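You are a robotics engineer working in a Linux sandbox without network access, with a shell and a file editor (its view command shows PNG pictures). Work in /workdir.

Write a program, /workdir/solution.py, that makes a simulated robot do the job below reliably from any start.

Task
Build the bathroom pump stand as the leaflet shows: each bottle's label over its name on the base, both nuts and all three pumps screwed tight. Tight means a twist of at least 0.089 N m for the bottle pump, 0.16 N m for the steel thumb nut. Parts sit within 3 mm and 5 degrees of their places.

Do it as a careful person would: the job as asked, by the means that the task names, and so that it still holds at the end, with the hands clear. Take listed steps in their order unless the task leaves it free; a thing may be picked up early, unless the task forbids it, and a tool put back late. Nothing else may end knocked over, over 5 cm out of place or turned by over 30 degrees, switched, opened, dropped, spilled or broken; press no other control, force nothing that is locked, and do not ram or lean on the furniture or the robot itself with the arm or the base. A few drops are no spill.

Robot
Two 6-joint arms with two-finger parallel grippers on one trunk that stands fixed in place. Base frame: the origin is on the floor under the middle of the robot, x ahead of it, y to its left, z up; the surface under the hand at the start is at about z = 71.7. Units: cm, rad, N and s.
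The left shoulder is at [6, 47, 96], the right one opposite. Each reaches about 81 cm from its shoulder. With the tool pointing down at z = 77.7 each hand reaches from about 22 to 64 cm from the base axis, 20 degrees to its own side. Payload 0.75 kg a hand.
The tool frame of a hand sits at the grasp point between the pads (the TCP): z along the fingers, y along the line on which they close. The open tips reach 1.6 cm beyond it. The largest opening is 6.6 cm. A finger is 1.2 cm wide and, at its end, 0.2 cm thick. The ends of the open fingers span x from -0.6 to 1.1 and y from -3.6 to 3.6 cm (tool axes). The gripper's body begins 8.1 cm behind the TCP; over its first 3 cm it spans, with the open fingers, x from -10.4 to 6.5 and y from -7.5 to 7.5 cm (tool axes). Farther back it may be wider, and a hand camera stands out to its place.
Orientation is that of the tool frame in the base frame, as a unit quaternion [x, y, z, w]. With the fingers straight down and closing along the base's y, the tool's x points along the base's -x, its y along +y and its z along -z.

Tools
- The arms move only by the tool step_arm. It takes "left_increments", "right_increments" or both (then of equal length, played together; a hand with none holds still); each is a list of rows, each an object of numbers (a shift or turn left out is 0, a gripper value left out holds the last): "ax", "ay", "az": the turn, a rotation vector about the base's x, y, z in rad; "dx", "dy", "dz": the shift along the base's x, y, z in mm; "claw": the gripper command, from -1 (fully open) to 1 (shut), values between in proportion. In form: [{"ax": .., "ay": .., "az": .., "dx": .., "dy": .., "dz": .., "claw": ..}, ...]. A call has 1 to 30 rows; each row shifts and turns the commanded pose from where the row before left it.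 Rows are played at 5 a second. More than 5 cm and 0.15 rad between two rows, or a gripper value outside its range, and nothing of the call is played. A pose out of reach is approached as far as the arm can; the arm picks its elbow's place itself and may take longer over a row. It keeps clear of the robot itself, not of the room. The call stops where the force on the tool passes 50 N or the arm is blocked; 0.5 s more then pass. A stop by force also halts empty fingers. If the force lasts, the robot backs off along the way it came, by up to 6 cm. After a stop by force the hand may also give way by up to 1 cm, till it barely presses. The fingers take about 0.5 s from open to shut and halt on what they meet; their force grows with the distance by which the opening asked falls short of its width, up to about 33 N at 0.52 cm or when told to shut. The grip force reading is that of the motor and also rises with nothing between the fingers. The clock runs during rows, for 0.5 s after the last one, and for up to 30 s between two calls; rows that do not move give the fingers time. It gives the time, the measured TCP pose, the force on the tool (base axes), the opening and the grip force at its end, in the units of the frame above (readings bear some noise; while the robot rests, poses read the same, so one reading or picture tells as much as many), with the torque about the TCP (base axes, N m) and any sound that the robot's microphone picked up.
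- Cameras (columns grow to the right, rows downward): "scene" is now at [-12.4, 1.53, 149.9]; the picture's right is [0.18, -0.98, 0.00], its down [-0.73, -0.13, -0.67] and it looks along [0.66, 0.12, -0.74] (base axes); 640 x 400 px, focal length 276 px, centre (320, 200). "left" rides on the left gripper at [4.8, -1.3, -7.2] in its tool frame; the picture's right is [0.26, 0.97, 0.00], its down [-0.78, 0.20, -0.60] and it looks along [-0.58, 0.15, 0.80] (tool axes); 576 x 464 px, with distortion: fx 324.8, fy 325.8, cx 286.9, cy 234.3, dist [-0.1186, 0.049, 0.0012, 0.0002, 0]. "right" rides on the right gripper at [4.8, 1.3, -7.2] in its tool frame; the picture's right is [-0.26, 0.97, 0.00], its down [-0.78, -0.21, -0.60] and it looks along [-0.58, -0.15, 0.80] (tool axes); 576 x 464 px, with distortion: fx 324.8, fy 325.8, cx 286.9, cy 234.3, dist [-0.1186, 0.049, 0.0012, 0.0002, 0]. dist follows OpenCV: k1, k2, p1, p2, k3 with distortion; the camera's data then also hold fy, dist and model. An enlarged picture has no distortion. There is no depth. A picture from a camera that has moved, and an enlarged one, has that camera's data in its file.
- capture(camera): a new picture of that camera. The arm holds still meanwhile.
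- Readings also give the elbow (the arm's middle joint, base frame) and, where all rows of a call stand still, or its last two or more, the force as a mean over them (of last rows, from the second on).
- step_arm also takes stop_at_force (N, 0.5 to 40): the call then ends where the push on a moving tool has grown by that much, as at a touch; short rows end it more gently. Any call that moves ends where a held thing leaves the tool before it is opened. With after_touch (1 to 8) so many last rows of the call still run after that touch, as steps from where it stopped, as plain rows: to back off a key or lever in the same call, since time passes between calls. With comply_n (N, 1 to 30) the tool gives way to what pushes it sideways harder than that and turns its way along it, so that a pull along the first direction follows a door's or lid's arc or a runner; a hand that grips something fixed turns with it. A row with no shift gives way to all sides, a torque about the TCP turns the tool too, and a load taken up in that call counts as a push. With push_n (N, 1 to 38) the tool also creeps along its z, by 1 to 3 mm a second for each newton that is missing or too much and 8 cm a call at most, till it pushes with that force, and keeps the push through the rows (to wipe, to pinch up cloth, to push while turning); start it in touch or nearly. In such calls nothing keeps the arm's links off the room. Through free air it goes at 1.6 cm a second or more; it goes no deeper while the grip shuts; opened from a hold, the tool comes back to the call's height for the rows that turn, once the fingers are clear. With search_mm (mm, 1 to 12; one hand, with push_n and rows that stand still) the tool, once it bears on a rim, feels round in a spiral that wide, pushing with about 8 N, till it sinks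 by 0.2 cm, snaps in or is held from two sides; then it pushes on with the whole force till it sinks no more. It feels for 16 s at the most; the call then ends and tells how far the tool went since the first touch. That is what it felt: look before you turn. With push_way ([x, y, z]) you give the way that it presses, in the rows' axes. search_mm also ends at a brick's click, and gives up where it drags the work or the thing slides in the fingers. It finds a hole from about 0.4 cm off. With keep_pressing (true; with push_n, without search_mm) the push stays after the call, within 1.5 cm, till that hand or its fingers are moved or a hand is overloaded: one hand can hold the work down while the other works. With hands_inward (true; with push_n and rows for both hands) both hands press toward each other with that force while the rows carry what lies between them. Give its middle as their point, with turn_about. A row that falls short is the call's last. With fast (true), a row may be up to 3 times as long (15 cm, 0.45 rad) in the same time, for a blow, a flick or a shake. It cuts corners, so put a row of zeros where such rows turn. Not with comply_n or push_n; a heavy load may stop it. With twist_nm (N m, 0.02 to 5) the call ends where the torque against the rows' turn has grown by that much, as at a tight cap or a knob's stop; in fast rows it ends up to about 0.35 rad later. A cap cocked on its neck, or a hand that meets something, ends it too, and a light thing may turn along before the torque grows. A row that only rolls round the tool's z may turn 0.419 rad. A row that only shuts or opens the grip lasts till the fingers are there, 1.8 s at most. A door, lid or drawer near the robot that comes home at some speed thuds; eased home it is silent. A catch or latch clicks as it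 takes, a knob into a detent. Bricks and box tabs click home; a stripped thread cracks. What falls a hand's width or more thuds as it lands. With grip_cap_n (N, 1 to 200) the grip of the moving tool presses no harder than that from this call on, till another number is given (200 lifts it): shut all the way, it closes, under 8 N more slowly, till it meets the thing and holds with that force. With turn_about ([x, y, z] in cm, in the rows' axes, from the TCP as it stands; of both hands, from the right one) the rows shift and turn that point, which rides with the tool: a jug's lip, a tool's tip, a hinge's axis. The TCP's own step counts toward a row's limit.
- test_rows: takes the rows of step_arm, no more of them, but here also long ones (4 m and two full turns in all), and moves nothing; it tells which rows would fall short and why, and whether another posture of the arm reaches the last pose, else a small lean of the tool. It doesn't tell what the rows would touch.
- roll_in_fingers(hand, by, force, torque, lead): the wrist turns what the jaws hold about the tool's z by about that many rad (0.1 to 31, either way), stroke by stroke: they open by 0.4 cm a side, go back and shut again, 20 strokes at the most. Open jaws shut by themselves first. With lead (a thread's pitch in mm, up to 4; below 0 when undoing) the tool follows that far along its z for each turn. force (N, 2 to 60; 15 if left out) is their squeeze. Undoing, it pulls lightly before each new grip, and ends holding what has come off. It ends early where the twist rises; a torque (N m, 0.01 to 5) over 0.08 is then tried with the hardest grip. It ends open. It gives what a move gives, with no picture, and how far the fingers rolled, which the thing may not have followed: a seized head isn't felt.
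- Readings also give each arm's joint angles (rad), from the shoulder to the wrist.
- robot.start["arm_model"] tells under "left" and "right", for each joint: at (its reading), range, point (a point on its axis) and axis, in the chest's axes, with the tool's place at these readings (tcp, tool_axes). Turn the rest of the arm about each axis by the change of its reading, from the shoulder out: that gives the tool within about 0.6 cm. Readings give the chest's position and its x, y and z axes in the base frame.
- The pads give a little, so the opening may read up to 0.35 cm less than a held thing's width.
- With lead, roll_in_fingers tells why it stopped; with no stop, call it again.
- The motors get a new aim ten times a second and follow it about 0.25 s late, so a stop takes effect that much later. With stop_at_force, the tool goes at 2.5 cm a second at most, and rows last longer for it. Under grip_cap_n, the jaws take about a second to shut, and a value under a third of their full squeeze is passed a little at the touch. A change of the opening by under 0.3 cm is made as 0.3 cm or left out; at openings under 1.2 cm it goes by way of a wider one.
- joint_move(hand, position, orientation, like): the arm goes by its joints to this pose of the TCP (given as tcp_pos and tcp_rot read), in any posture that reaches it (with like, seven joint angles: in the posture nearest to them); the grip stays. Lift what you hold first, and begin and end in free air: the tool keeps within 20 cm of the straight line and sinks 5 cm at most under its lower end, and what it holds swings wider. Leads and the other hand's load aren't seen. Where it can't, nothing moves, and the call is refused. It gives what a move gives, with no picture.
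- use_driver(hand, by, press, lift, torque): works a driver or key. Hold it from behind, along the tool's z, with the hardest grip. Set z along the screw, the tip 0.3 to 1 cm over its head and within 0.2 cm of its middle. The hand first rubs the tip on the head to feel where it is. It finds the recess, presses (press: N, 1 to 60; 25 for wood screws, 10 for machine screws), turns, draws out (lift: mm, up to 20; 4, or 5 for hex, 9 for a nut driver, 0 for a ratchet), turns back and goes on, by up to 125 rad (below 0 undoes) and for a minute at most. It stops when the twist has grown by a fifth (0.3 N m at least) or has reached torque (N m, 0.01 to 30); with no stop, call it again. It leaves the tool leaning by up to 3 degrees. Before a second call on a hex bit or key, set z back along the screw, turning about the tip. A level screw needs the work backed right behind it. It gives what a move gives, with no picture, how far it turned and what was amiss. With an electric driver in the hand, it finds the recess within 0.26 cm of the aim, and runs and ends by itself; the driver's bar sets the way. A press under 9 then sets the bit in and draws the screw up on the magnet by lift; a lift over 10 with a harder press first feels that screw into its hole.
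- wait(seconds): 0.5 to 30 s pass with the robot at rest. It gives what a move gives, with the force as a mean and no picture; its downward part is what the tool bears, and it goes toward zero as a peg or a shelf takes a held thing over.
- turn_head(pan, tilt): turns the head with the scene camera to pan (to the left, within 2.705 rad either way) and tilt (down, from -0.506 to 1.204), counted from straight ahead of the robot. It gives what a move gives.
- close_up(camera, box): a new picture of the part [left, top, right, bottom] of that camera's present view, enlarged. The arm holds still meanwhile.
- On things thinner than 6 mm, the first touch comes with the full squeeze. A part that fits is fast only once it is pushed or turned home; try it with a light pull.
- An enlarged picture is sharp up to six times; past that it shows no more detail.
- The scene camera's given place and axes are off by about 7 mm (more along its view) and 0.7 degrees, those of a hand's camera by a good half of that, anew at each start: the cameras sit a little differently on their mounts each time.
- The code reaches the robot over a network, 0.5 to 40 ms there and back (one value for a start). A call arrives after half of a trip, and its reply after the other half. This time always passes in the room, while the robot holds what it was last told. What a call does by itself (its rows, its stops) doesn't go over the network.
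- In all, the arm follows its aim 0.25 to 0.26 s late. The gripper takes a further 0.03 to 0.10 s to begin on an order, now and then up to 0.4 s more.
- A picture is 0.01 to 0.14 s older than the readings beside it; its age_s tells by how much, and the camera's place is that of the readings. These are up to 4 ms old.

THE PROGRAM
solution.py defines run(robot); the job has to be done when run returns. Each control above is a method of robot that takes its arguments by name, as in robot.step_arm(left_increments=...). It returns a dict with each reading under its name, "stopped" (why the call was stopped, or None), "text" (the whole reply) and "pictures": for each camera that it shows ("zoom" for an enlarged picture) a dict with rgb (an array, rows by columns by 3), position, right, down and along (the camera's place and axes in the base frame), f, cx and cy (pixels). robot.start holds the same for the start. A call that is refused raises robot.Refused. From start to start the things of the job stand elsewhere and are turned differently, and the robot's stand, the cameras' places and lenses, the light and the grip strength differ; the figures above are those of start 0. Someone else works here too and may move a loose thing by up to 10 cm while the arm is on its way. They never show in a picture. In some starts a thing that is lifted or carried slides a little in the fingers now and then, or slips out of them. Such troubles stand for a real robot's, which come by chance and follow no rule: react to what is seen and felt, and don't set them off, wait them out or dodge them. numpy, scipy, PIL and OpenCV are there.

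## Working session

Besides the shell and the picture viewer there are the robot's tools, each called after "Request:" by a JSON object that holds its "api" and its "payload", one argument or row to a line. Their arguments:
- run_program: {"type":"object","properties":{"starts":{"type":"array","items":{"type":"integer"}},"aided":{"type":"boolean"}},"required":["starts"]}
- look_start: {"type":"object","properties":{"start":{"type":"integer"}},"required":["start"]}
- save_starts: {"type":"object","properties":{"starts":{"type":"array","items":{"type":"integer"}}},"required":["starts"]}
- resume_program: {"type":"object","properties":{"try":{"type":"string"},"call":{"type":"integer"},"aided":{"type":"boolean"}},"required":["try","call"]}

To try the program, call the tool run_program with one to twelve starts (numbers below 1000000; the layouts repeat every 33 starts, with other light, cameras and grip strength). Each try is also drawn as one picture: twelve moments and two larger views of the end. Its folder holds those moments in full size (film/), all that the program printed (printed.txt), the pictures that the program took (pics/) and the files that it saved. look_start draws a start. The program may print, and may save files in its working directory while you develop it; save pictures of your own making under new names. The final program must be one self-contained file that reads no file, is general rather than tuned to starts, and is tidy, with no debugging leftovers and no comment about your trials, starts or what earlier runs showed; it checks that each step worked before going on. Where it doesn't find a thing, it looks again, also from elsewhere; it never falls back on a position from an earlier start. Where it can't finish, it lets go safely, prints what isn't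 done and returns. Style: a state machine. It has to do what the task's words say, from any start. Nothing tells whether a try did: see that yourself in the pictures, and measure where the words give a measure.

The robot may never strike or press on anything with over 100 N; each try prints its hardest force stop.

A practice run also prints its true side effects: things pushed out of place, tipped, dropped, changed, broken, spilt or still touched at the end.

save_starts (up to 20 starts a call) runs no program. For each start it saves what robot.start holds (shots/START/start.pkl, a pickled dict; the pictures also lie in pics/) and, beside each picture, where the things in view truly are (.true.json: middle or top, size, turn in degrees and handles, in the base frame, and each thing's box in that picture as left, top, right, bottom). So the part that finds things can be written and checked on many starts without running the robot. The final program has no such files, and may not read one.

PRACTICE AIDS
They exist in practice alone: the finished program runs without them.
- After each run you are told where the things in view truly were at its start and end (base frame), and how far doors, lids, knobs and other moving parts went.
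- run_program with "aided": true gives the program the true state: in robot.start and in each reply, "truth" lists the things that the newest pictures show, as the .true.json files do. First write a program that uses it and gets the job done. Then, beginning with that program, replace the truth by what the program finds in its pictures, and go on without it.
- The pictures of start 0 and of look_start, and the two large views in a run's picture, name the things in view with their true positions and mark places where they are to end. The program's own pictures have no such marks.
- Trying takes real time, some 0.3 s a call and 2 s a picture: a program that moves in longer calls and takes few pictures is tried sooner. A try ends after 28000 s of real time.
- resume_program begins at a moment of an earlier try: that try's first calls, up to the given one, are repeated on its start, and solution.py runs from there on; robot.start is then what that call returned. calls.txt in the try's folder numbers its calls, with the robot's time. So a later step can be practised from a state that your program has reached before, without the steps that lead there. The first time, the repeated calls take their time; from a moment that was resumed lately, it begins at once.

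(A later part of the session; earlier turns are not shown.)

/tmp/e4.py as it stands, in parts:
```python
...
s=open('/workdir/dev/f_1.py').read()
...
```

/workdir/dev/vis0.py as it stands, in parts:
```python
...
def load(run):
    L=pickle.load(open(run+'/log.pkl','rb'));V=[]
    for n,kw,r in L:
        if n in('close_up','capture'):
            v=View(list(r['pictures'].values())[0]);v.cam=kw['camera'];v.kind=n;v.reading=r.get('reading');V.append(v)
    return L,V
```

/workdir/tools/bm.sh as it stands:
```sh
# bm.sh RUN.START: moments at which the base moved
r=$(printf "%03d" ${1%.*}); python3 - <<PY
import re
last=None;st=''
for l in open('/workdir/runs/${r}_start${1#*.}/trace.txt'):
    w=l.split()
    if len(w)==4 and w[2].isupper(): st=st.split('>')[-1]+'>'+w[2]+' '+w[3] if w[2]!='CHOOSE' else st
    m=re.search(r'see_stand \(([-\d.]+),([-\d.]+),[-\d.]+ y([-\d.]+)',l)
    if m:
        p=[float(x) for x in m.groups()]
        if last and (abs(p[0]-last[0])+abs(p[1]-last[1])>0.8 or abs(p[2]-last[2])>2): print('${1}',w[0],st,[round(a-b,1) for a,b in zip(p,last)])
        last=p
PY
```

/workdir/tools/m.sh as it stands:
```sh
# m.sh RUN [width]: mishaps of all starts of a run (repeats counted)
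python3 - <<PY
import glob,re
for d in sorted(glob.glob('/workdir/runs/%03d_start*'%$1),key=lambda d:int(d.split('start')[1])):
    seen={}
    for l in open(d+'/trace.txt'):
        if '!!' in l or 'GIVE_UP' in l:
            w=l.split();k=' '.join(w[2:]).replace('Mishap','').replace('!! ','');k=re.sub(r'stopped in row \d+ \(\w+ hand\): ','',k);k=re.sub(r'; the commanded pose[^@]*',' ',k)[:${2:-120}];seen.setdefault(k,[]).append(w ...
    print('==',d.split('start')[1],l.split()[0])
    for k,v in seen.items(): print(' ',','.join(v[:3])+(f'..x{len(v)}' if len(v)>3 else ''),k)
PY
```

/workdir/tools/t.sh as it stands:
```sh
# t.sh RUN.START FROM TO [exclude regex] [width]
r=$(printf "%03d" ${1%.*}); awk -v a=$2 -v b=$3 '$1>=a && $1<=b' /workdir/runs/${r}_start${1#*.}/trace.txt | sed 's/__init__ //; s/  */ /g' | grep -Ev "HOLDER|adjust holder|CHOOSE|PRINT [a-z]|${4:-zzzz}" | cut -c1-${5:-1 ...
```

Request:
{"api": "run_program", "payload": {
  "starts": [1,2,4,6,8,11,17,18],
  "aided": true
}}

```text
start 1: the program ran to its end; ended at 1236 s after 1172 calls; force stops 0; side effects: none; picture: runs/034_start1/film.png
truly, at the start (base frame, cm): pump stand base middle [27.5, 16.5, 77.9], turned 90.0 degrees; square shampoo bottle middle [50.3, 46.6, 77.7], turned 113.0 degrees; square conditioner bottle middle [38.0, 14.7, 77.7], turned 85.0 degrees; square body wash bottle middle [33.4, 35.5, 77.7], turned -136.0 degrees; collar plate middle [47.2, 3.0, 72.9], turned -85.0 degrees; bottle pump middle [29.2, -19.6, 72.9], turned 95.0 degrees; bottle pump middle [32.9, -0.8, 72.3], turned 37.0 degrees; bottle pump middle [24.4, -7.1, 72.3], turned -175.0 degrees; steel thumb nut middle [53.3, -12.8, 71.7], turned 59.0 degrees; steel thumb nut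 middle [29.6, -20.6, 71.7], turned -4.0 degrees; wooden plate rest middle [47.2, 3.0, 71.8], turned -85.0 degrees; wooden pump holder middle [51.7, -28.1, 76.4], turned -89.0 degrees; pump stand leaflet middle [66.5, 13.4, 84.3], turned -88.0 degrees
truly, at the end (base frame, cm): pump stand base middle [27.0, 16.6, 77.9], turned 89.0 degrees; square shampoo bottle middle [26.9, 10.4, 78.5], turned 88.0 degrees; square conditioner bottle middle [27.0, 16.6, 78.5], turned 88.0 degrees; square body wash bottle middle [27.1, 22.8, 78.5], turned 88.0 degrees; collar plate middle [27.1, 16.5, 83.3], turned 90.0 degrees; bottle pump middle [27.8, 22.8, 81.2], turned 88.0 degrees; bottle pump middle [27.7, 16.6, 81.2], turned 90.0 degrees; bottle pump middle [27.6, 10.4, 81.2], turned 89.0 degrees; steel thumb nut middle [27.2, 28.1, 84.3], turned 139.0 degrees; steel thumb nut middle [26.9, 5.1, 84.3], turned 82.0 degrees
calls 1172 clock 1236 cpu 109 mishaps 0 PRINT The pump stand is built.

start 2: the program ran to its end; ended at 1151 s after 1092 calls; force stops 0; side effects: none; picture: runs/034_start2/film.png
truly, at the start (base frame, cm): pump stand base middle [35.0, 0.2, 78.6], turned -76.0 degrees; square shampoo bottle middle [56.6, 28.4, 78.4], turned -92.0 degrees; square conditioner bottle middle [34.4, 19.8, 78.4], turned -53.0 degrees; square body wash bottle middle [44.9, 18.7, 78.4], turned -22.0 degrees; collar plate middle [54.6, -2.8, 73.6], turned -81.0 degrees; bottle pump middle [38.9, -17.8, 73.2], turned -19.0 degrees; bottle pump middle [31.2, -41.9, 73.2], turned 30.0 degrees; bottle pump middle [49.1, -52.3, 73.2], turned -50.0 degrees; steel thumb nut middle [51.5, -19.5, 72.4], turned 55.0 degrees; steel thumb nut middle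 [29.0, -55.4, 72.4], turned -160.0 degrees; wooden pump holder middle [43.7, -42.5, 82.9], turned 75.0 degrees; wooden plate rest middle [54.6, -2.8, 72.5], turned -81.0 degrees; pump stand leaflet middle [73.2, -15.1, 85.0], turned -109.0 degrees
truly, at the end (base frame, cm): pump stand base middle [34.9, 0.2, 78.6], turned -77.0 degrees; square shampoo bottle middle [33.5, 6.2, 79.2], turned -78.0 degrees; square conditioner bottle middle [34.9, 0.2, 79.2], turned -78.0 degrees; square body wash bottle middle [36.4, -5.9, 79.2], turned -78.0 degrees; collar plate middle [34.9, 0.3, 84.0], turned -76.0 degrees; bottle pump middle [34.3, 0.0, 81.9], turned -77.0 degrees; bottle pump middle [35.7, -6.0, 81.9], turned -77.0 degrees; bottle pump middle [32.8, 6.0, 81.9], turned -76.0 degrees; steel thumb nut middle [37.6, -11.0, 85.0], turned -30.0 degrees; steel thumb nut middle [32.3, 11.4, 85.0], turned 115.0 degrees; wooden pump holder middle [43.7, -42.5, 82.9], turned 75.0 degrees
calls 1092 clock 1151 cpu 99 mishaps 4 PRINT The pump stand is built.

start 4: the program ran to its end; ended at 1352 s after 1249 calls; force stops 0; side effects: none; picture: runs/034_start4/film.png
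truly, at the start (base frame, cm): pump stand base middle [33.7, 8.1, 78.5], turned 72.0 degrees; square shampoo bottle middle [43.3, 28.5, 78.2], turned 125.0 degrees; square conditioner bottle middle [51.3, 39.1, 78.2], turned 150.0 degrees; square body wash bottle middle [33.6, 37.1, 78.2], turned -92.0 degrees; collar plate middle [53.9, 9.9, 73.4], turned -76.0 degrees; bottle pump middle [39.8, 4.2, 73.0], turned 137.0 degrees; bottle pump middle [56.9, -6.8, 73.1], turned 74.0 degrees; bottle pump middle [37.7, -3.3, 73.0], turned 64.0 degrees; steel thumb nut middle [51.6, -44.0, 72.2], turned 97.0 degrees; steel thumb nut middle [51.0, -7.1, 72.2], turned 141.0 degrees; wooden pump holder middle [61.0, -21.3, 76.9], turned -76.0 degrees; wooden plate rest middle [53.9, 9.9, 72.3], turned -76.0 degrees
truly, at the end (base frame, cm): pump stand base middle [32.5, 9.2, 78.5], turned 50.0 degrees; square shampoo bottle middle [28.6, 4.4, 79.0], turned 49.0 degrees; square conditioner bottle middle [32.5, 9.2, 79.0], turned 49.0 degrees; square body wash bottle middle [36.4, 14.0, 79.0], turned 49.0 degrees; collar plate middle [32.5, 9.1, 83.8], turned 50.0 degrees; bottle pump middle [37.0, 13.5, 81.8], turned 51.0 degrees; bottle pump middle [29.1, 3.9, 81.8], turned 50.0 degrees; bottle pump middle [33.0, 8.7, 81.8], turned 52.0 degrees; steel thumb nut middle [25.2, 0.3, 84.8], turned 125.0 degrees; steel thumb nut middle [39.8, 18.0, 84.8], turned 50.0 degrees
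calls 1249 clock 1351 cpu 130 mishaps 6 PRINT The pump stand is built.

start 6: the program ran to its end; ended at 627 s after 568 calls; force stops 0; side effects: none; picture: runs/034_start6/film.png
truly, at the start (base frame, cm): pump stand base middle [41.3, -4.5, 79.4], turned -87.0 degrees; square shampoo bottle middle [29.0, 12.5, 79.1], turned 56.0 degrees; square conditioner bottle middle [25.8, 22.9, 79.1], turned -148.0 degrees; square body wash bottle middle [30.2, 33.0, 79.1], turned 99.0 degrees; collar plate middle [55.4, 7.6, 74.3], turned -90.0 degrees; bottle pump middle [47.3, -27.9, 73.6], turned 135.0 degrees; bottle pump middle [50.9, -47.4, 73.7], turned 170.0 degrees; bottle pump middle [42.7, -42.8, 73.7], turned 116.0 degrees; steel thumb nut middle [60.5, -13.1, 73.1], turned 75.0 degrees; steel thumb nut middle [41.4, -37.7, 73.1], turned -99.0 degrees; wooden plate rest middle [55.4, 7.6, 73.2], turned -90.0 degrees; wooden pump holder middle [57.3, -32.9, 77.8], turned -84.0 degrees; pump stand leaflet middle [75.8, 12.7, 85.7], turned -83.0 degrees
truly, at the end (base frame, cm): pump stand base middle [41.3, -4.5, 79.4], turned -87.0 degrees; square shampoo bottle middle [40.9, 1.7, 79.9], turned -87.0 degrees; square conditioner bottle middle [41.2, -4.4, 79.9], turned -87.0 degrees; square body wash bottle middle [41.5, -10.1, 80.1], turned -87.0 degrees; collar plate middle [55.4, 7.6, 74.3], turned -90.0 degrees; bottle pump middle [47.3, -27.9, 73.6], turned 135.0 degrees; bottle pump middle [50.9, -47.4, 73.7], turned 170.0 degrees; bottle pump middle [42.7, -42.8, 73.7], turned 116.0 degrees; steel thumb nut middle [60.5, -13.1, 73.1], turned 75.0 degrees; steel thumb nut middle [41.4, -37.7, 73.1], turned -99.0 degrees
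calls 568 clock 626 cpu 133 mishaps 20 PRINT Not done: the body wash bottle isn't in place; the plate isn't in place; the nut isn't in place; the nut isn't in place; the pump isn't in place; the pump isn't in place; the pump isn't in place

start 8: the program ran to its end; ended at 1221 s after 1148 calls; force stops 0; side effects: none; picture: runs/034_start8/film.png
truly, at the start (base frame, cm): pump stand base middle [44.1, 18.6, 79.8], turned -105.0 degrees; square shampoo bottle middle [71.8, 33.3, 79.5], turned 91.0 degrees; square conditioner bottle middle [57.6, 56.0, 79.5], turned -135.0 degrees; square body wash bottle middle [58.2, 31.7, 79.5], turned 47.0 degrees; collar plate middle [52.6, -2.6, 74.7], turned -96.0 degrees; bottle pump middle [31.1, -4.0, 74.1], turned 79.0 degrees; bottle pump middle [52.0, -49.7, 74.1], turned -33.0 degrees; bottle pump middle [58.2, -18.1, 74.3], turned -45.0 degrees; steel thumb nut middle [57.1, -13.6, 73.5], turned -94.0 degrees; steel thumb nut middle [26.4, -0.8, 73.5], turned -178.0 degrees; wooden plate rest middle [52.6, -2.6, 73.6], turned -96.0 degrees; wooden pump holder middle [48.4, -34.4, 78.2], turned -96.0 degrees; pump stand leaflet middle [72.8, -4.9, 86.1], turned -96.0 degrees
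truly, at the end (base frame, cm): pump stand base middle [43.3, 18.8, 79.8], turned -106.0 degrees; square shampoo bottle middle [45.0, 24.8, 80.3], turned -108.0 degrees; square conditioner bottle middle [43.3, 18.8, 80.3], turned -108.0 degrees; square body wash bottle middle [41.6, 12.9, 80.3], turned -108.0 degrees; collar plate middle [43.4, 18.9, 85.1], turned -106.0 degrees; bottle pump middle [41.0, 13.2, 83.1], turned -122.0 degrees; bottle pump middle [44.4, 24.9, 83.1], turned -104.0 degrees; bottle pump middle [42.6, 19.0, 83.1], turned -107.0 degrees; steel thumb nut middle [40.1, 7.8, 86.1], turned -57.0 degrees; steel thumb nut middle [46.5, 29.9, 86.1], turned 64.0 degrees
calls 1148 clock 1220 cpu 94 mishaps 0 PRINT The pump stand is built.

start 11: the program ran to its end; ended at 1229 s after 1219 calls; force stops 0; side effects: none; picture: runs/034_start11/film.png
truly, at the start (base frame, cm): pump stand base middle [32.9, -3.2, 79.9], turned 129.0 degrees; square shampoo bottle middle [24.8, 19.2, 79.7], turned -178.0 degrees; square conditioner bottle middle [36.8, 45.9, 79.7], turned -69.0 degrees; square body wash bottle middle [23.5, 26.2, 79.7], turned 29.0 degrees; collar plate middle [48.6, 4.2, 74.8], turned -65.0 degrees; bottle pump middle [44.9, -38.9, 74.2], turned -127.0 degrees; bottle pump middle [70.1, -34.0, 74.2], turned -42.0 degrees; bottle pump middle [49.5, -12.7, 74.0], turned -82.0 degrees; steel thumb nut middle [45.1, -17.2, 73.7], turned -36.0 degrees; steel thumb nut middle [40.4, -27.3, 73.7], turned -48.0 degrees; wooden plate rest middle [48.6, 4.2, 73.8], turned -65.0 degrees; pump stand leaflet middle [67.3, 19.4, 86.2], turned -76.0 degrees; wooden pump holder middle [60.1, -28.3, 78.4], turned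 -96.0 degrees
truly, at the end (base frame, cm): pump stand base middle [32.5, -3.5, 79.9], turned 129.0 degrees; square shampoo bottle middle [36.5, -8.3, 80.5], turned 128.0 degrees; square conditioner bottle middle [32.5, -3.5, 80.5], turned 129.0 degrees; square body wash bottle middle [28.6, 1.3, 80.5], turned 128.0 degrees; collar plate middle [32.5, -3.4, 85.3], turned -51.0 degrees; bottle pump middle [29.1, 1.8, 83.2], turned 132.0 degrees; bottle pump middle [37.0, -7.8, 83.2], turned 129.0 degrees; bottle pump middle [33.0, -3.0, 83.2], turned 130.0 degrees; steel thumb nut middle [39.8, -12.4, 86.2], turned 61.0 degrees; steel thumb nut middle [25.2, 5.4, 86.2], turned 70.0 degrees
calls 1219 clock 1228 cpu 93 mishaps 0 PRINT The pump stand is built.

start 17: the program ran to its end; ended at 1270 s after 1201 calls; force stops 0; side effects: none; picture: runs/034_start17/film.png
truly, at the start (base frame, cm): pump stand base middle [41.1, 8.7, 78.1], turned -79.0 degrees; square shampoo bottle middle [48.8, 28.4, 77.9], turned 119.0 degrees; square conditioner bottle middle [34.2, 33.6, 77.9], turned 29.0 degrees; square body wash bottle middle [48.3, 41.5, 77.9], turned 167.0 degrees; collar plate middle [54.4, 11.2, 73.0], turned -79.0 degrees; bottle pump middle [38.7, -12.7, 72.7], turned 1.0 degrees; bottle pump middle [58.4, -26.3, 73.5], turned -98.0 degrees; bottle pump middle [47.8, 3.7, 72.7], turned 163.0 degrees; steel thumb nut middle [27.9, 5.4, 71.9], turned -24.0 degrees; steel thumb nut middle [70.2, -29.8, 71.9], turned -113.0 degrees; wooden pump holder middle [51.5, -24.7, 76.6], turned -74.0 degrees; wooden plate rest middle [54.4, 11.2, 72.0], turned -79.0 degrees; pump stand leaflet middle [69.2, 18.0, 84.5], turned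 -80.0 degrees
truly, at the end (base frame, cm): pump stand base middle [40.7, 8.8, 78.1], turned -79.0 degrees; square shampoo bottle middle [39.5, 14.9, 78.7], turned -80.0 degrees; square conditioner bottle middle [40.7, 8.8, 78.7], turned -81.0 degrees; square body wash bottle middle [41.8, 2.7, 78.7], turned -81.0 degrees; collar plate middle [40.7, 8.7, 83.5], turned 100.0 degrees; bottle pump middle [41.1, 2.6, 81.4], turned -81.0 degrees; bottle pump middle [38.8, 14.8, 81.4], turned -78.0 degrees; bottle pump middle [40.0, 8.7, 81.4], turned -78.0 degrees; steel thumb nut middle [38.5, 20.1, 84.4], turned -112.0 degrees; steel thumb nut middle [42.8, -2.5, 84.4], turned -62.0 degrees
calls 1201 clock 1269 cpu 92 mishaps 1 PRINT The pump stand is built.

start 18: the program ran to its end; ended at 1339 s after 1255 calls; force stops 0; side effects: none; picture: runs/034_start18/film.png
truly, at the start (base frame, cm): pump stand base middle [36.6, -9.3, 78.2], turned -101.0 degrees; square shampoo bottle middle [25.9, 15.5, 78.0], turned -89.0 degrees; square conditioner bottle middle [52.9, 43.3, 78.0], turned 126.0 degrees; square body wash bottle middle [51.9, 26.5, 78.0], turned 104.0 degrees; collar plate middle [49.8, 7.2, 73.1], turned -96.0 degrees; bottle pump middle [62.3, -18.4, 73.6], turned -40.0 degrees; bottle pump middle [47.3, -41.5, 72.5], turned -152.0 degrees; bottle pump middle [69.3, -20.9, 72.5], turned 59.0 degrees; steel thumb nut middle [37.2, -37.5, 72.0], turned -149.0 degrees; wooden plate rest middle [49.8, 7.2, 72.1], turned -96.0 degrees; wooden pump holder middle [60.4, -28.5, 76.7], turned -74.0 degrees; pump stand leaflet middle [71.6, 8.0, 84.6], turned -74.0 degrees
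truly, at the end (base frame, cm): pump stand base middle [36.3, -9.7, 78.2], turned -123.0 degrees; square shampoo bottle middle [39.7, -4.5, 78.8], turned -125.0 degrees; square conditioner bottle middle [36.3, -9.7, 78.8], turned -124.0 degrees; square body wash bottle middle [32.9, -14.9, 78.8], turned -124.0 degrees; collar plate middle [36.2, -9.8, 83.6], turned -123.0 degrees; bottle pump middle [39.1, -4.1, 81.5], turned -123.0 degrees; bottle pump middle [32.3, -14.5, 81.5], turned -123.0 degrees; bottle pump middle [35.7, -9.3, 81.5], turned -122.0 degrees; steel thumb nut middle [42.6, -0.1, 84.5], turned -173.0 degrees; steel thumb nut middle [30.0, -19.3, 84.5], turned 77.0 degrees
calls 1255 clock 1339 cpu 120 mishaps 2 PRINT The pump stand is built.
```

```bash
cd /workdir; sh tools/m.sh 34 170; for s in 4 18; do echo == $s; sh tools/bm.sh 34.$s; done
```

```text
== 1 1172
== 2 1092
  79,900,913 EXAMINE pump2 ("the pump isn't where it was thought") @ examine
  889 GRASP pump2 ("the pump isn't where it was") @ grasp
== 4 1249
  457,491,527 SEAT nut1 ('the arm has no straight way to its aim') @ line<pass_through<seat
  498,505 CARRY nut1 ('there is no place for the nut') @ _replan<carry
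  1038 GRASP pump1 ("the pump isn't where it was") @ grasp
== 6 568
  203 RELEASE body ('out of reach') @ play<set_opening<release
  220,237,249..x19 EXAMINE body ("the bottle isn't where it was thought") @ examine
  568 GIVE_UP body
== 8 1148
== 11 1219
== 17 1201
  867 TURN pump0 ('the pump has left its thread') @ turn
== 18 1255
  474 GRASP nut1 ('the hand is held back') @ steer<<genexpr><<genexpr><reach<grasp
  475 RECOVER nut1 ('the hand is held back') @ take_stock<follow<pass_through<withdraw<get_clear<_travel<park<recover
== 4
34.4 409 TURN nut0>TURN nut0 [1.3, -0.7, -9.1]
34.4 693 TURN nut1>TURN nut1 [-1.1, 0.7, -7.6]
34.4 870 GRIP pump2>TURN pump2 [-0.2, 0.2, -3.4]
34.4 1012 GRIP pump0>TURN pump0 [0.2, 0.1, -2.6]
== 18
34.18 865 GRIP pump2>TURN pump2 [-0.2, -0.1, -18.4]
```

```bash
cd /workdir && sh tools/t.sh 34.6 150 240 'zzz' 170; echo; sh tools/t.sh 34.18 845 880 'zzz' 150
```

```text
 152 175 fit<fitted> q0.79 n423 d[-0.01 0.00 -0.00|-0.0 0.0 0.0] 
 152 175 fit<see_stand> q0.68 n264 d[0.00 0.04 0.04|-0.0 -0.0 0.0] 
 152 175 see_stand (41.29,-4.25,72.45 y-86.5 t0.0) ERR[-0.01 0.25 -0.05] y-87 t0 drift[ 0. -0.01 0.01] -0.06 
 152 175 fit<_fit_mounted> BOTTLE q0.88 n186 d[0.04 0.04 -0.10|-0.1 -0.4 -0.0] 
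 152 175 fit_mounted conditioner (-0.04,0.05,0.70 y-0.0 t0.4) TRUE z0.8 y0 t0 
 152 175 REVIEW conditioner
 158 175 fit<fitted> q0.77 n528 d[-0.01 0.00 -0.00|-0.0 0.0 -0.0] 
 158 175 find leaflet(75,13) holder(58,-33) base(41,-4) body(30,33) plate(55,8) nut0(42,-38) nut1(61,-13) pump0(50,-27) pump1(46,-42) pump2(52,-45) 
 158 175 find leaflet(75,13) holder(58,-33) base(41,-4) body(30,33) plate(55,8) nut0(42,-38) nut1(61,-13) pump0(50,-27) pump1(46,-42) pump2(52,-45) 
 158 175 route body l w2.3 t40 o2.2 c0.6 @30,33 -> l w2.3 t40 o2.2 c1.3 slot6 
 158 175 GRASP body
 161 180 fit<adjust> BOTTLE q0.72 n98 d[-0.10 -0.01 -0.00|-0.1 0.1 -0.7] 
 161 180 adjust body True (29.97,33.09,72.36 y105.2 t0.2) ERR[-0.21 0.09 -0.04] y99 t0 
 162 181 steer 0 steps, miss d[-0.09 0.04 0.28|-0.2 0.0 0.1] 
 163 183 steer 0 steps, miss d[-0.02 -0.04 0.07|-0.4 -0.4 -0.1] 
 164 184 set_opening left 0.0 -> 2.16 grip33.2 
 165 186 CARRY body
 166 186 fit<see_load> BOTTLE q0.55 n92 d[-0.20 -0.16 0.10|-0.7 0.9 -0.8] 
 166 186 fit<see_load> BOTTLE q0.35 n94 d[-0.28 -0.06 0.19|-0.1 1.1 -0.7] 
 166 186 fit<see_load> BOTTLE q0.60 n95 d[-0.53 1.11 -0.13|4.4 1.9 -0.9] 
 166 186 fit<see_load> BOTTLE q0.57 n92 d[0.18 -1.75 -0.04|-7.8 -0.8 -0.8] 
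 166 186 fit<see_load> BOTTLE q0.55 n84 d[-0.54 0.54 0.08|0.8 1.4 -0.9] 
 166 186 fit<see_load> BOTTLE q0.29 n92 d[0.18 -0.33 -0.17|-1.0 -1.0 0.5] 
 166 186 fit<see_load> BOTTLE q0.41 n41 d[0.07 0.05 -0.00|0.3 -0.1 0.1] 
 166 186 fit<see_load> BOTTLE q0.23 n103 d[0.58 -0.63 -0.40|-2.3 -2.8 0.2] 
 166 186 see_load (29.79,33.14,75.39 y104.5 t1.2) ERR[-0.28 0.06 -0.01] y99 t0 open2.16 
 168 192 fit<see_load> BOTTLE q0.72 n96 d[-0.01 -0.02 0.01|-0.5 0.1 -0.4] 
 168 192 see_load (41.66,-10.49,87.01 y-86.6 t0.7) ERR[ 0.2 0.27 -0.09] y-92 t2 open2.16 
 168 192 SEAT body
 170 192 fit<fitted> q0.72 n591 d[0.01 -0.00 -0.00|-0.0 0.0 0.0] 
 170 192 fit<see_stand> q0.00 n0 d[0.00 0.00 0.00|0.0 0.0 0.0] 
 170 192 fit<_fit_swing> BOTTLE q0.52 n93 d[0.01 0.12 0.01|0.9 0.2 -0.2] 
 170 192 fit<_fit_swing> BOTTLE q0.46 n93 d[0.06 0.03 -0.00|0.5 -0.0 0.1] 
 170 192 fit<_fit_swing> BOTTLE q0.40 n93 d[0.02 -0.23 -0.00|-0.7 0.2 -0.0] 
 170 192 see_stand (41.29,-4.23,72.44 y-86.4 t0.0) ERR[-0.01 0.27 -0.06] y-87 t0 drift[0. 0. 0.] 0.00 
 172 194 fit<see_load> BOTTLE q0.76 n86 d[-0.07 0.07 -0.04|0.6 0.3 -0.3] 
 172 194 see_load (41.58,-10.23,76.04 y-86.9 t0.8) ERR[ 0.21 0.28 -0.06] y-92 t1 open2.15 
 174 194 fit<fitted> q0.77 n523 d[-0.00 0.00 -0.00|-0.0 0.0 0.0] 
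 174 194 fit<see_stand> q0.91 n11 d[-0.07 0.24 -0.03|-0.0 -0.0 0.0] 
 174 194 fit<_fit_swing> BOTTLE q0.63 n91 d[-0.10 0.15 0.01|0.9 0.4 0.0] 
 174 194 fit<_fit_swing> BOTTLE q0.49 n90 d[-0.05 0.09 -0.00|0.6 0.2 0.1] 
 174 194 fit<_fit_swing> BOTTLE q0.48 n90 d[-0.09 0.00 0.00|0.1 0.4 0.1] 
 174 194 see_stand (41.30,-4.19,72.44 y-86.4 t0.0) ERR[-0. 0.31 -0.06] y-87 t0 drift[0.01 0.04 0. ] -0.00 
 179 199 steer 5 steps, miss d[0.02 -0.06 -0.04|1.0 0.8 0.2] 
 180 200 press miss d[0.26 -0.56 1.40|0.1 0.4 -0.0] F[-5.7, 6.8, 6.5] 
 180 200 lower to 0.50 at 1.90 
 181 203 press miss d[0.06 0.11 0.16|1.1 0.7 0.4] F[6.8, -7.7, -4.6] 
 181 203 lower to 2.90 at 3.06 
 182 203 fit<see_load> BOTTLE q0.69 n87 d[-0.02 0.05 -0.06|0.7 0.2 -0.2] 
 182 203 see_load (41.74,-10.27,76.24 y-86.2 t2.0) ERR[ 0.14 0.32 -0.16] y-91 t1 open2.15 
 184 203 fit<fitted> q0.76 n530 d[0.00 -0.00 -0.00|-0.0 0.0 0.0] 
 184 203 fit<see_stand> q0.33 n9 d[0.02 -0.05 0.01|0.0 0.0 -0.0] 
 184 203 fit<_fit_swing> BOTTLE q0.66 n88 d[0.15 -0.25 -0.01|-1.5 -0.4 -0.3] 
 184 203 fit<_fit_swing> BOTTLE q0.67 n88 d[0.09 0.39 -0.00|1.3 -0.1 -0.3] 
 184 203 fit<_fit_swing> BOTTLE q0.48 n89 d[0.11 -0.13 -0.02|-1.0 -0.1 -0.0] 
 184 203 see_stand (41.25,-4.24,72.44 y-86.4 t0.0) ERR[-0.05 0.26 -0.06] y-87 t0 drift[-0.04 -0. -0. ] 0.00 
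 189 208 steer 5 steps, miss d[0.03 -0.13 0.32|0.4 0.8 -0.0] 
 190 210 press miss d[0.21 -0.10 0.76|0.3 1.5 0.6] F[-8.4, 11.5, 5.5] 
 190 210 lower to 0.50 at 1.26 
 191 212 press miss d[0.05 0.10 -0.13|0.7 0.8 -0.3] F[10.0, -12.1, -3.4] 
 191 212 lower to 2.90 at 2.77 
 192 212 fit<see_load> BOTTLE q0.74 n86 d[-0.21 0.69 0.03|3.1 0.9 -0.2] 
 192 212 see_load (41.49,-9.69,76.04 y-86.9 t4.2) ERR[ 0.08 0.46 -0.18] y-90 t2 open2.15 
 194 212 fit<fitted> q0.76 n521 d[-0.00 0.00 -0.00|-0.0 0.0 -0.0] 
 194 212 fit<see_stand> q0.89 n9 d[-0.07 0.22 -0.02|-0.0 -0.0 0.0] 
 194 212 fit<_fit_swing> BOTTLE q0.77 n90 d[-0.05 -0.35 -0.03|-2.1 0.1 -0.5] 
 194 212 fit<_fit_swing> BOTTLE q0.76 n90 d[-0.10 0.28 0.00|0.7 0.4 -0.5] 
 194 212 fit<_fit_swing> BOTTLE q0.44 n86 d[0.02 -0.11 -0.01|-0.6 0.2 0.0] 
 194 212 see_stand (41.25,-4.28,72.44 y-86.4 t0.0) ERR[-0.05 0.22 -0.06] y-87 t0 drift[-0.03 -0.05 0. ] 0.03 
 199 217 steer 5 steps, miss d[0.03 0.17 -0.29|1.6 1.6 -0.3] 
 200 218 press miss d[0.07 -0.09 0.76|-0.3 0.0 0.3] F[11.8, -13.1, 1.2] 
 200 218 lower to 0.50 at 1.26 
 201 238 feel_in -0.13 clock: 238.2 left_tcp_pos: [41.66, -10.03, 87.42] left_tcp_rot: [0.603, 0.694, -0.256, 0.298] left_wrist_force: [7.3, -6.9, 6.4] left_mean force: [
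 201 238 RELEASE body
 203 241 !! RELEASE body Mishap('out of reach') @ play<set_opening<release
 203 241 RECOVER body
 205 246 REVIEW body
 211 246 fit<fitted> q0.75 n559 d[-0.00 -0.01 -0.00|-0.0 0.0 -0.0] 
 211 246 find leaflet(75,13) holder(58,-33) base(41,-4) body(42,-11) plate(55,8) nut0(42,-38) nut1(61,-13) pump0(50,-27) pump1(46,-42) pump2(52,-45) 
 212 246 fit<_fit_mounted> BOTTLE q0.20 n118 d[0.03 0.08 0.06|-0.2 0.2 1.1] 
 212 246 fit_mounted body None TRUE z1.0 y0 t6 
 212 246 find leaflet(75,13) holder(58,-33) base(41,-4) body? plate(55,8) nut0(42,-38) nut1(61,-13) pump0(50,-27) pump1(46,-42) pump2(52,-45) 
 212 246 EXPLORE body
 214 252 find leaflet(75,13) holder(58,-33) base(41,-4) body? plate(55,8) nut0(42,-38) nut1(61,-13) pump0(50,-27) pump1(46,-42) pump2(52,-45) 
 214 252 EXPLORE body
 216 255 find leaflet(75,13) holder(58,-33) base(41,-4) body(25,-24) plate(55,8) nut0(42,-38) nut1(61,-13) pump0(50,-27) pump1(46,-42) pump2(52,-45) 
 216 255 EXAMINE body
 220 260 fit<_locate> BOTTLE q0.15 n189 d[0.12 0.08 -0.08|-3.3 -6.7 2.1] 
 220 260 examine body None w-0.28 frontFalse 
 220 260 !! EXAMINE body Mishap("the bottle isn't where it was thought") @ examine
 220 260 RECOVER body
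 221 263 REVIEW body
 227 263 fit<fitted> q0.73 n590 d[-0.00 0.00 -0.00|-0.0 0.0 0.0] 
 227 263 find leaflet(75,13) holder(58,-33) base(41,-4) body? plate(55,8) nut0(42,-38) nut1(61,-13) pump0(50,-27) pump1(46,-42) pump2(52,-45) 
 228 263 fit<_fit_mounted> BOTTLE q0.22 n119 d[0.02 0.09 0.01|0.2 0.3 -0.8] 
 228 263 fit_mounted body None TRUE z1.0 y0 t6 
 228 263 find leaflet(75,13) holder(58,-33) base(41,-4) body? plate(55,8) nut0(42,-38) nut1(61,-13) pump0(50,-27) pump1(46,-42) pump2(52,-45) 
 228 263 EXPLORE body
 230 268 find leaflet(75,13) holder(58,-33) base(41,-4) body? plate(55,8) nut0(42,-38) nut1(61,-13) pump0(50,-27) pump1(46,-42) pump2(52,-45) 
 230 268 EXPLORE body
 232 270 find leaflet(75,13) holder(58,-33) base(41,-4) body(23,2) plate(55,8) nut0(42,-38) nut1(61,-13) pump0(50,-27) pump1(46,-42) pump2(52,-45) 
 232 270 EXAMINE body
 237 279 fit<_locate> BOTTLE q0.10 n219 d[0.22 0.04 -0.19|2.8 -2.5 1.6] 
 237 279 examine body None w-0.28 frontFalse 
 237 279 !! EXAMINE body Mishap("the bottle isn't where it was thought") @ examine
 237 279 RECOVER body
 238 283 REVIEW body

 846 924 fit<fitted> q0.68 n593 d[-0.00 -0.01 -0.00|0.0 -0.0 0.0] 
 846 924 fit<see_stand> q0.72 n199 d[0.07 -0.04 -0.06|0.0 0.1 0.2] 
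 846 924 see_stand (37.03,-9.04,71.21 y-104.2 t0.0) ERR[ 0.73 0.06 -0.09] y-104 t0 drift[ 0.09 -0.05 -0.01] 0.10 
 846 924 fit<_fit_mounted> PUMP_BODY q0.59 n167 d[-0.01 0.01 0.02|0.9 -0.6 -0.0] 
 846 924 fit<_fit_mounted> PUMP_BODY q0.56 n167 d[-0.02 0.01 0.35|0.6 0.4 0.0] 
 846 924 fit<_fit_mounted> PUMP_BODY q0.58 n167 d[-0.01 0.01 -0.35|0.8 -0.8 -0.0] 
 846 924 fit<_fit_mounted> PUMP_BODY q0.38 n159 d[-0.05 -0.14 0.07|0.3 0.2 -0.0] 
 846 924 fit<_fit_mounted> PUMP_BODY q0.31 n161 d[0.09 -0.16 -0.01|-0.4 0.1 0.0] 
 846 924 fit<_fit_mounted> PUMP_BODY q0.34 n170 d[-0.04 -0.13 -0.40|1.1 0.2 0.0] 
 846 924 fit<_fit_mounted> PUMP_BODY q0.36 n168 d[0.11 0.04 -0.26|-2.8 -0.0 0.0] 
 846 924 fit<_fit_mounted> PUMP_BODY q0.24 n168 d[0.03 0.08 -0.02|0.6 0.3 -0.0] 
 846 924 fit<_fit_mounted> PUMP_BODY q0.19 n161 d[-0.07 0.09 0.13|0.2 0.0 0.0] 
 846 924 fit<_fit_mounted> PUMP_BODY q0.16 n153 d[-0.08 0.05 0.21|-0.1 -0.6 -0.0] 
 846 924 fit<_fit_mounted> PUMP_BODY q0.33 n156 d[-0.16 -0.03 0.22|-1.5 0.2 -0.0] 
 846 924 fit<_fit_mounted> PUMP q0.60 n188 d[0.00 0.00 -0.03|-0.1 0.2 0.3] 
 846 924 fit_mounted pump2 (-0.01,-0.01,13.26 y-100.6 t0.9) TRUE z13.2 y-101 t0 
 846 924 GRIP pump2
 846 924 stroke pump2 r w3.0 t0 o1.4 c0.0 slot0 [-2.6 3.1] for [6.28] 
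 849 928 fit<fitted> q0.68 n593 d[-0.00 -0.00 -0.00|0.0 -0.0 0.0] 
 849 928 fit<see_stand> q0.76 n188 d[-0.00 -0.09 -0.01|-0.0 -0.0 0.0] 
 849 928 see_stand (36.93,-9.07,71.22 y-104.3 t0.0) ERR[ 0.63 0.03 -0.08] y-104 t0 drift[-0.01 -0.08 -0. ] 0.02 
 849 928 fit<_fit_mounted> PUMP_BODY q0.66 n166 d[-0.08 0.01 0.06|0.8 0.2 0.0] 
 849 928 fit<_fit_mounted> PUMP_BODY q0.70 n166 d[-0.09 0.02 0.42|0.8 0.5 0.0] 
 849 928 fit<_fit_mounted> PUMP_BODY q0.68 n167 d[-0.08 -0.00 -0.31|0.7 0.0 0.0] 
 849 928 fit<_fit_mounted> PUMP_BODY q0.37 n163 d[-0.02 -0.10 0.06|-1.8 -0.7 -0.0] 
 849 928 fit<_fit_mounted> PUMP_BODY q0.30 n164 d[0.02 -0.11 0.16|-1.4 -0.6 0.0] 
 849 928 fit<_fit_mounted> PUMP_BODY q0.35 n166 d[-0.06 -0.13 -0.16|0.9 0.5 0.0] 
 849 928 fit<_fit_mounted> PUMP_BODY q0.57 n170 d[0.23 0.07 -0.78|-1.4 2.1 -0.0] 
 849 928 fit<_fit_mounted> PUMP_BODY q0.38 n152 d[0.00 0.06 0.01|-0.4 -0.1 0.0] 
 849 928 fit<_fit_mounted> PUMP_BODY q0.30 n158 d[-0.10 0.09 0.13|0.7 -1.1 0.0] 
 849 928 fit<_fit_mounted> PUMP_BODY q0.29 n154 d[0.03 0.05 -0.06|-0.3 -1.0 0.0] 
 849 928 fit<_fit_mounted> PUMP_BODY q0.37 n153 d[-0.05 -0.04 0.16|-0.4 1.3 0.0] 
 849 928 fit<_fit_mounted> PUMP q0.67 n198 d[-0.02 0.01 -0.04|0.2 0.5 -1.0] 
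 849 928 fit_mounted pump2 (-0.00,-0.12,13.28 y-101.6 t1.1) TRUE z13.2 y-101 t0 
 850 930 steer 0 steps, miss d[0.11 -0.05 -0.31|0.1 -0.0 -0.0] 
 852 932 steer 1 steps, miss d[-0.00 -0.01 0.03|-0.2 0.0 -0.1] 
 852 932 TURN pump2
 853 934 set_opening right 0.0 -> 2.98 grip12.2 
 854 935 press miss d[0.01 0.01 0.05|0.1 0.0 -0.0] F[1.9, 1.6, -0.2] 
 855 936 twist 1.20 torque 0.08 z84.48 
 856 937 twist 1.20 torque 0.11 z84.45 
 857 938 twist 0.20 torque 0.13 z84.43 
 858 939 twist 0.20 torque 0.17 z84.43 
 859 939 twist 0.20 torque 0.11 z84.43 
 860 940 twist 0.10 torque 0.10 z84.39 
 860 940 screw 3.10 False total 11.2 tight False idle 0.093 
 865 944 fit<fitted> q0.18 n594 d[-0.14 -0.00 -0.00|0.0 -0.0 0.2] 
 865 944 fit<fitted> q0.19 n600 d[-0.04 0.12 0.00|0.0 -0.0 -1.2] 
 865 944 fit<fitted> q0.16 n607 d[-0.13 -0.07 0.00|0.0 -0.0 0.0] 
 865 944 fit<fitted> q0.17 n581 d[-0.02 -0.03 -0.00|0.0 0.0 0.0] 
 865 944 fit<fitted> q0.22 n623 d[0.01 -0.01 0.00|-0.0 0.0 -0.7] 
 865 944 fit<fitted> q0.67 n590 d[-0.05 0.04 -0.00|-0.0 -0.0 -1.3] 
 865 944 fit<fitted> q0.28 n597 d[-0.03 -0.08 -0.00|-0.0 -0.0 -1.4] 
 865 944 fit<fitted> q0.28 n626 d[-0.03 -0.10 0.00|0.0 0.0 -0.4] 
 865 944 fit<fitted> q0.19 n629 d[0.03 -0.00 0.00|-0.0 0.0 0.4] 
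 865 944 fit<see_stand> q0.67 n120 d[0.08 0.00 -0.01|0.0 0.0 0.2] 
 865 944 see_stand (36.77,-9.15,71.22 y-122.7 t0.0) ERR[ 0.67 0.05 -0.08] y-123 t0 drift[ 0.09 -0. -0. ] 0.11 
 865 944 fit<_fit_mounted> PUMP_BODY q0.62 n170 d[0.01 0.04 -0.03|0.3 -0.3 -0.0] 
 865 944 fit<_fit_mounted> PUMP_BODY q0.60 n169 d[0.02 0.03 0.20|0.3 -0.3 -0.0] 
 865 944 fit<_fit_mounted> PUMP_BODY q0.60 n169 d[0.02 0.04 -0.58|0.3 -0.4 -0.0] 
 865 944 fit<_fit_mounted> PUMP_BODY q0.24 n160 d[0.03 0.06 0.18|1.0 -0.8 -0.0] 
 865 944 fit<_fit_mounted> PUMP_BODY q0.26 n159 d[0.00 0.07 0.02|0.9 1.1 -0.0] 
 865 944 fit<_fit_mounted> PUMP_BODY q0.25 n154 d[-0.04 0.06 0.14|0.1 0.5 -0.0] 
 865 944 fit<_fit_mounted> PUMP_BODY q0.25 n153 d[0.03 -0.06 0.06|0.4 0.6 0.0] 
 865 944 fit<_fit_mounted> PUMP_BODY q0.39 n142 d[0.00 -0.07 0.23|-1.0 -0.3 -0.0] 
 865 944 fit<_fit_mounted> PUMP_BODY q0.30 n162 d[0.10 -0.05 -0.06|0.5 0.7 0.0] 
 865 944 fit<_fit_mounted> PUMP_BODY q0.26 n164 d[-0.01 -0.16 -0.18|0.1 -0.9 0.0] 
 865 944 fit<_fit_mounted> PUMP_BODY q0.30 n164 d[0.02 0.07 -0.13|-1.4 -0.9 -0.0] 
 865 944 fit<_fit_mounted> PUMP q0.60 n193 d[0.01 0.00 -0.01|0.2 -0.1 -0.4] 
 865 944 fit_mounted pump2 (-0.05,-0.00,13.05 y97.5 t0.6) TRUE z13.0 y100 t0 
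 865 944 GRIP pump2
 865 944 stroke pump2 r w3.0 t0 o1.4 c0.0 slot0 [-2.6 3.1] for [6.28] 
 868 948 fit<fitted> q0.68 n533 d[-0.00 0.00 -0.00|-0.0 -0.0 0.0] 
 868 948 fit<see_stand> q0.88 n125 d[-0.03 -0.11 0.00|0.0 -0.0 -0.0] 
 868 948 see_stand (36.66,-9.25,71.23 y-122.8 t0.0) ERR[ 0.56 -0.05 -0.07] y-123 t0 drift[-0.03 -0.1 -0. ] -0.02 
 868 948 fit<_fit_mounted> PUMP_BODY q0.64 n167 d[-0.06 -0.08 0.07|-0.7 -0.2 0.0] 
 868 948 fit<_fit_mounted> PUMP_BODY q0.64 n168 d[-0.06 -0.08 0.25|-0.8 -0.0 0.0] 
 868 948 fit<_fit_mounted> PUMP_BODY q0.67 n168 d[-0.09 -0.08 -0.45|-0.9 0.2 -0.0] 
 868 948 fit<_fit_mounted> PUMP_BODY q0.40 n149 d[-0.04 0.06 0.02|-0.1 0.1 0.0] 
 868 948 fit<_fit_mounted> PUMP_BODY q0.36 n157 d[-0.08 0.09 0.12|0.4 -0.2 0.0] 
 868 948 fit<_fit_mounted> PUMP_BODY q0.32 n152 d[0.03 0.04 -0.05|-0.5 -0.4 0.0] 
 868 948 fit<_fit_mounted> PUMP_BODY q0.36 n151 d[0.05 -0.03 0.12|0.4 0.6 0.0] 
 868 948 fit<_fit_mounted> PUMP_BODY q0.31 n158 d[-0.14 -0.12 0.14|-0.7 0.9 0.0] 
 868 948 fit<_fit_mounted> PUMP_BODY q0.36 n162 d[0.01 -0.13 0.05|-0.8 -0.3 0.0] 
 868 948 fit<_fit_mounted> PUMP_BODY q0.27 n160 d[-0.04 -0.06 0.04|0.5 -0.9 -0.0] 
 868 948 fit<_fit_mounted> PUMP_BODY q0.46 n166 d[0.17 0.02 -0.44|0.1 1.8 0.0] 
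 868 948 fit<_fit_mounted> PUMP q0.67 n186 d[0.01 0.00 -0.03|0.0 0.0 2.0] 
 868 948 fit_mounted pump2 (0.05,-0.00,13.08 y99.5 t0.7) TRUE z13.0 y100 t0 
 870 952 steer 1 steps, miss d[0.01 0.10 -0.18|-0.2 0.6 -0.4] 
 872 954 steer 1 steps, miss d[0.01 -0.04 0.08|0.2 -0.0 0.2] 
 872 954 TURN pump2
 873 956 set_opening right 0.0 -> 2.98 grip11.7 
 874 957 press miss d[0.02 0.04 0.04|0.1 -0.0 -0.0] F[4.9, 6.7, 0.7] 
 875 957 twist 0.20 torque 0.06 z84.36 
 876 958 twist 0.20 torque 0.08 z84.38 
 877 959 twist 0.20 torque 0.10 z84.39 
 878 959 twist 0.20 torque 0.09 z84.38 
 879 960 twist 0.20 torque 0.10 z84.36 
 880 961 twist 0.20 torque 0.09 z84.37 
```

```bash
cd /workdir && cat > tools/tq.py <<'E'
# tq.py RUN : last torques before each stop
import sys,glob,re
for d in sorted(glob.glob('/workdir/runs/%03d_start*'%int(sys.argv[1])),key=lambda d:int(d.split('start')[1])):
    T=[];w=''
    for l in open(d+'/trace.txt'):
        p=l.split()
        if len(p)<4: continue
        if p[2]=='TURN': w=p[3];T=[]
        if p[2]=='twist': T.append(float(p[5]))
        if p[2]=='screw' and p[4]=='True': i=float(p[10]);print(d.split('start')[1],p[0],w,p[6],p[8][0],f'i{i:.2f}',' '.join(f'{100*(t-i):.0f}' for t in T[-9:]))
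E
python3 tools/tq.py 34; python3 -c "
import pickle;s=pickle.load(open('runs/034_start4/log.pkl','rb'))[0];print(s.keys());print(s['text'][:300])"
```

```text
1 391 nut1 38.2 T i0.10 4 -0 6 18 26 21 15 12 12
1 594 nut0 38.2 T i0.10 -2 -0 10 10 18 5 20 27 41
1 764 pump0 12.6 T i0.10 -5 4 2 13 12 12 15 10 13
1 942 pump2 12.7 T i0.11 5 2 3 -0 5 3 6 7 26
1 1132 pump1 12.8 T i0.13 -2 7 7 14 12 17 14 14 16
2 389 nut1 39.0 T i0.12 0 -2 4 -1 14 15 28 19 40
2 539 nut0 38.2 T i0.13 -4 1 7 3 15 9 3 25 35
2 690 pump1 13.4 T i0.13 8 20 16 11 8 23 17 19 34
2 875 pump0 12.7 T i0.13 -2 2 1 4 9 24
2 1073 pump2 12.7 T i0.12 -0 2 6 16 9 11 14 22 20
4 404 nut0 38.3 T i0.11 0 -2 -4 -2 1 6 27 22 33
4 688 nut1 37.7 T i0.09 -1 -2 0 -4 -1 5 31 25 33
4 865 pump2 12.7 T i0.10 -6 4 2 3 4 12 16 13 30
4 1023 pump0 13.0 T i0.10 23 21
4 1230 pump1 12.7 T i0.10 20 24
8 389 nut0 37.8 T i0.12 -2 -1 -6 -0 -1 16 21 30 38
8 549 nut1 38.2 T i0.11 2 2 -0 1 -1 8 12 26 34
8 726 pump0 13.0 T i0.10 38
8 916 pump1 12.8 T i0.12 35
8 1129 pump2 12.7 T i0.11 40
11 458 nut1 39.4 T i0.09 44
11 620 nut0 37.9 T i0.09 -1 -0 4 -3 12 14 23 30 43
11 822 pump1 12.7 T i0.10 2 1 -1 -1 -2 -1 0 5 37
11 974 pump0 12.6 T i0.09 1 1 2 1 1 4 14 16 36
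11 1172 pump2 12.7 T i0.09 2 7 39
17 477 nut1 38.1 T i0.10 11 9 9 13 16 16 22 5 37
17 633 nut0 37.9 T i0.12 4 3 -0 6 10 15 24 32 37
17 787 pump2 12.8 T i0.12 5 0 -3 7 17 14 16 21 21
17 941 pump0 12.8 T i0.10 4 4 3 10 8 12 12 20 22
17 1162 pump1 12.6 T i0.10 -2 3 4 4 12 17 14 20 18
18 429 nut0 38.0 T i0.12 1 -1 0 -1 12 19 25 28 34
18 703 nut1 37.7 T i0.09 5 1 8 3 0 3 8 25 36
18 883 pump2 13.0 T i0.09 -3 -1 1 -0 1 -0 5 8 38
18 1038 pump0 12.7 T i0.10 -5 -6 8 6 5 6 9 15 32
18 1210 pump1 12.7 T i0.11 -1 -1 2 -5 -1 -2 5 7 31
dict_keys(['stopped', 'text', 'clock', 'left_tcp_pos', 'left_tcp_rot', 'left_wrist_force', 'left_wrist_torque', 'left_gripper_width', 'left_grip_force', 'left_joint angles', 'left_elbow', 'right_tcp_pos', 'right_tcp_rot', 'right_wrist_force', 'right_wrist_torque', 'right_gripper_width', 'right_grip_force', 'right_joint angles', 'right_elbow', 'chest position', 'chest axes', 'head pan, tilt', 'truth', 'pictures', 'arm_model'])
clock: 0.0
left_tcp_pos: [36.68, 19.87, 101.33]
left_tcp_rot: [0.002, 1.0, 0.007, -0.009]
left_wrist_force: [-0.4, 1.3, -0.4]
left_wrist_torque: [0.03, -0.01, 0.0]
left_gripper_width: 6.6
left_grip_force: 0.1
left_joint angles: [0.723, 0.19, 0.0, 1.48, 0.002, 1.492, 0.719]
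left_elbow: [14.7, 39.41, 
```

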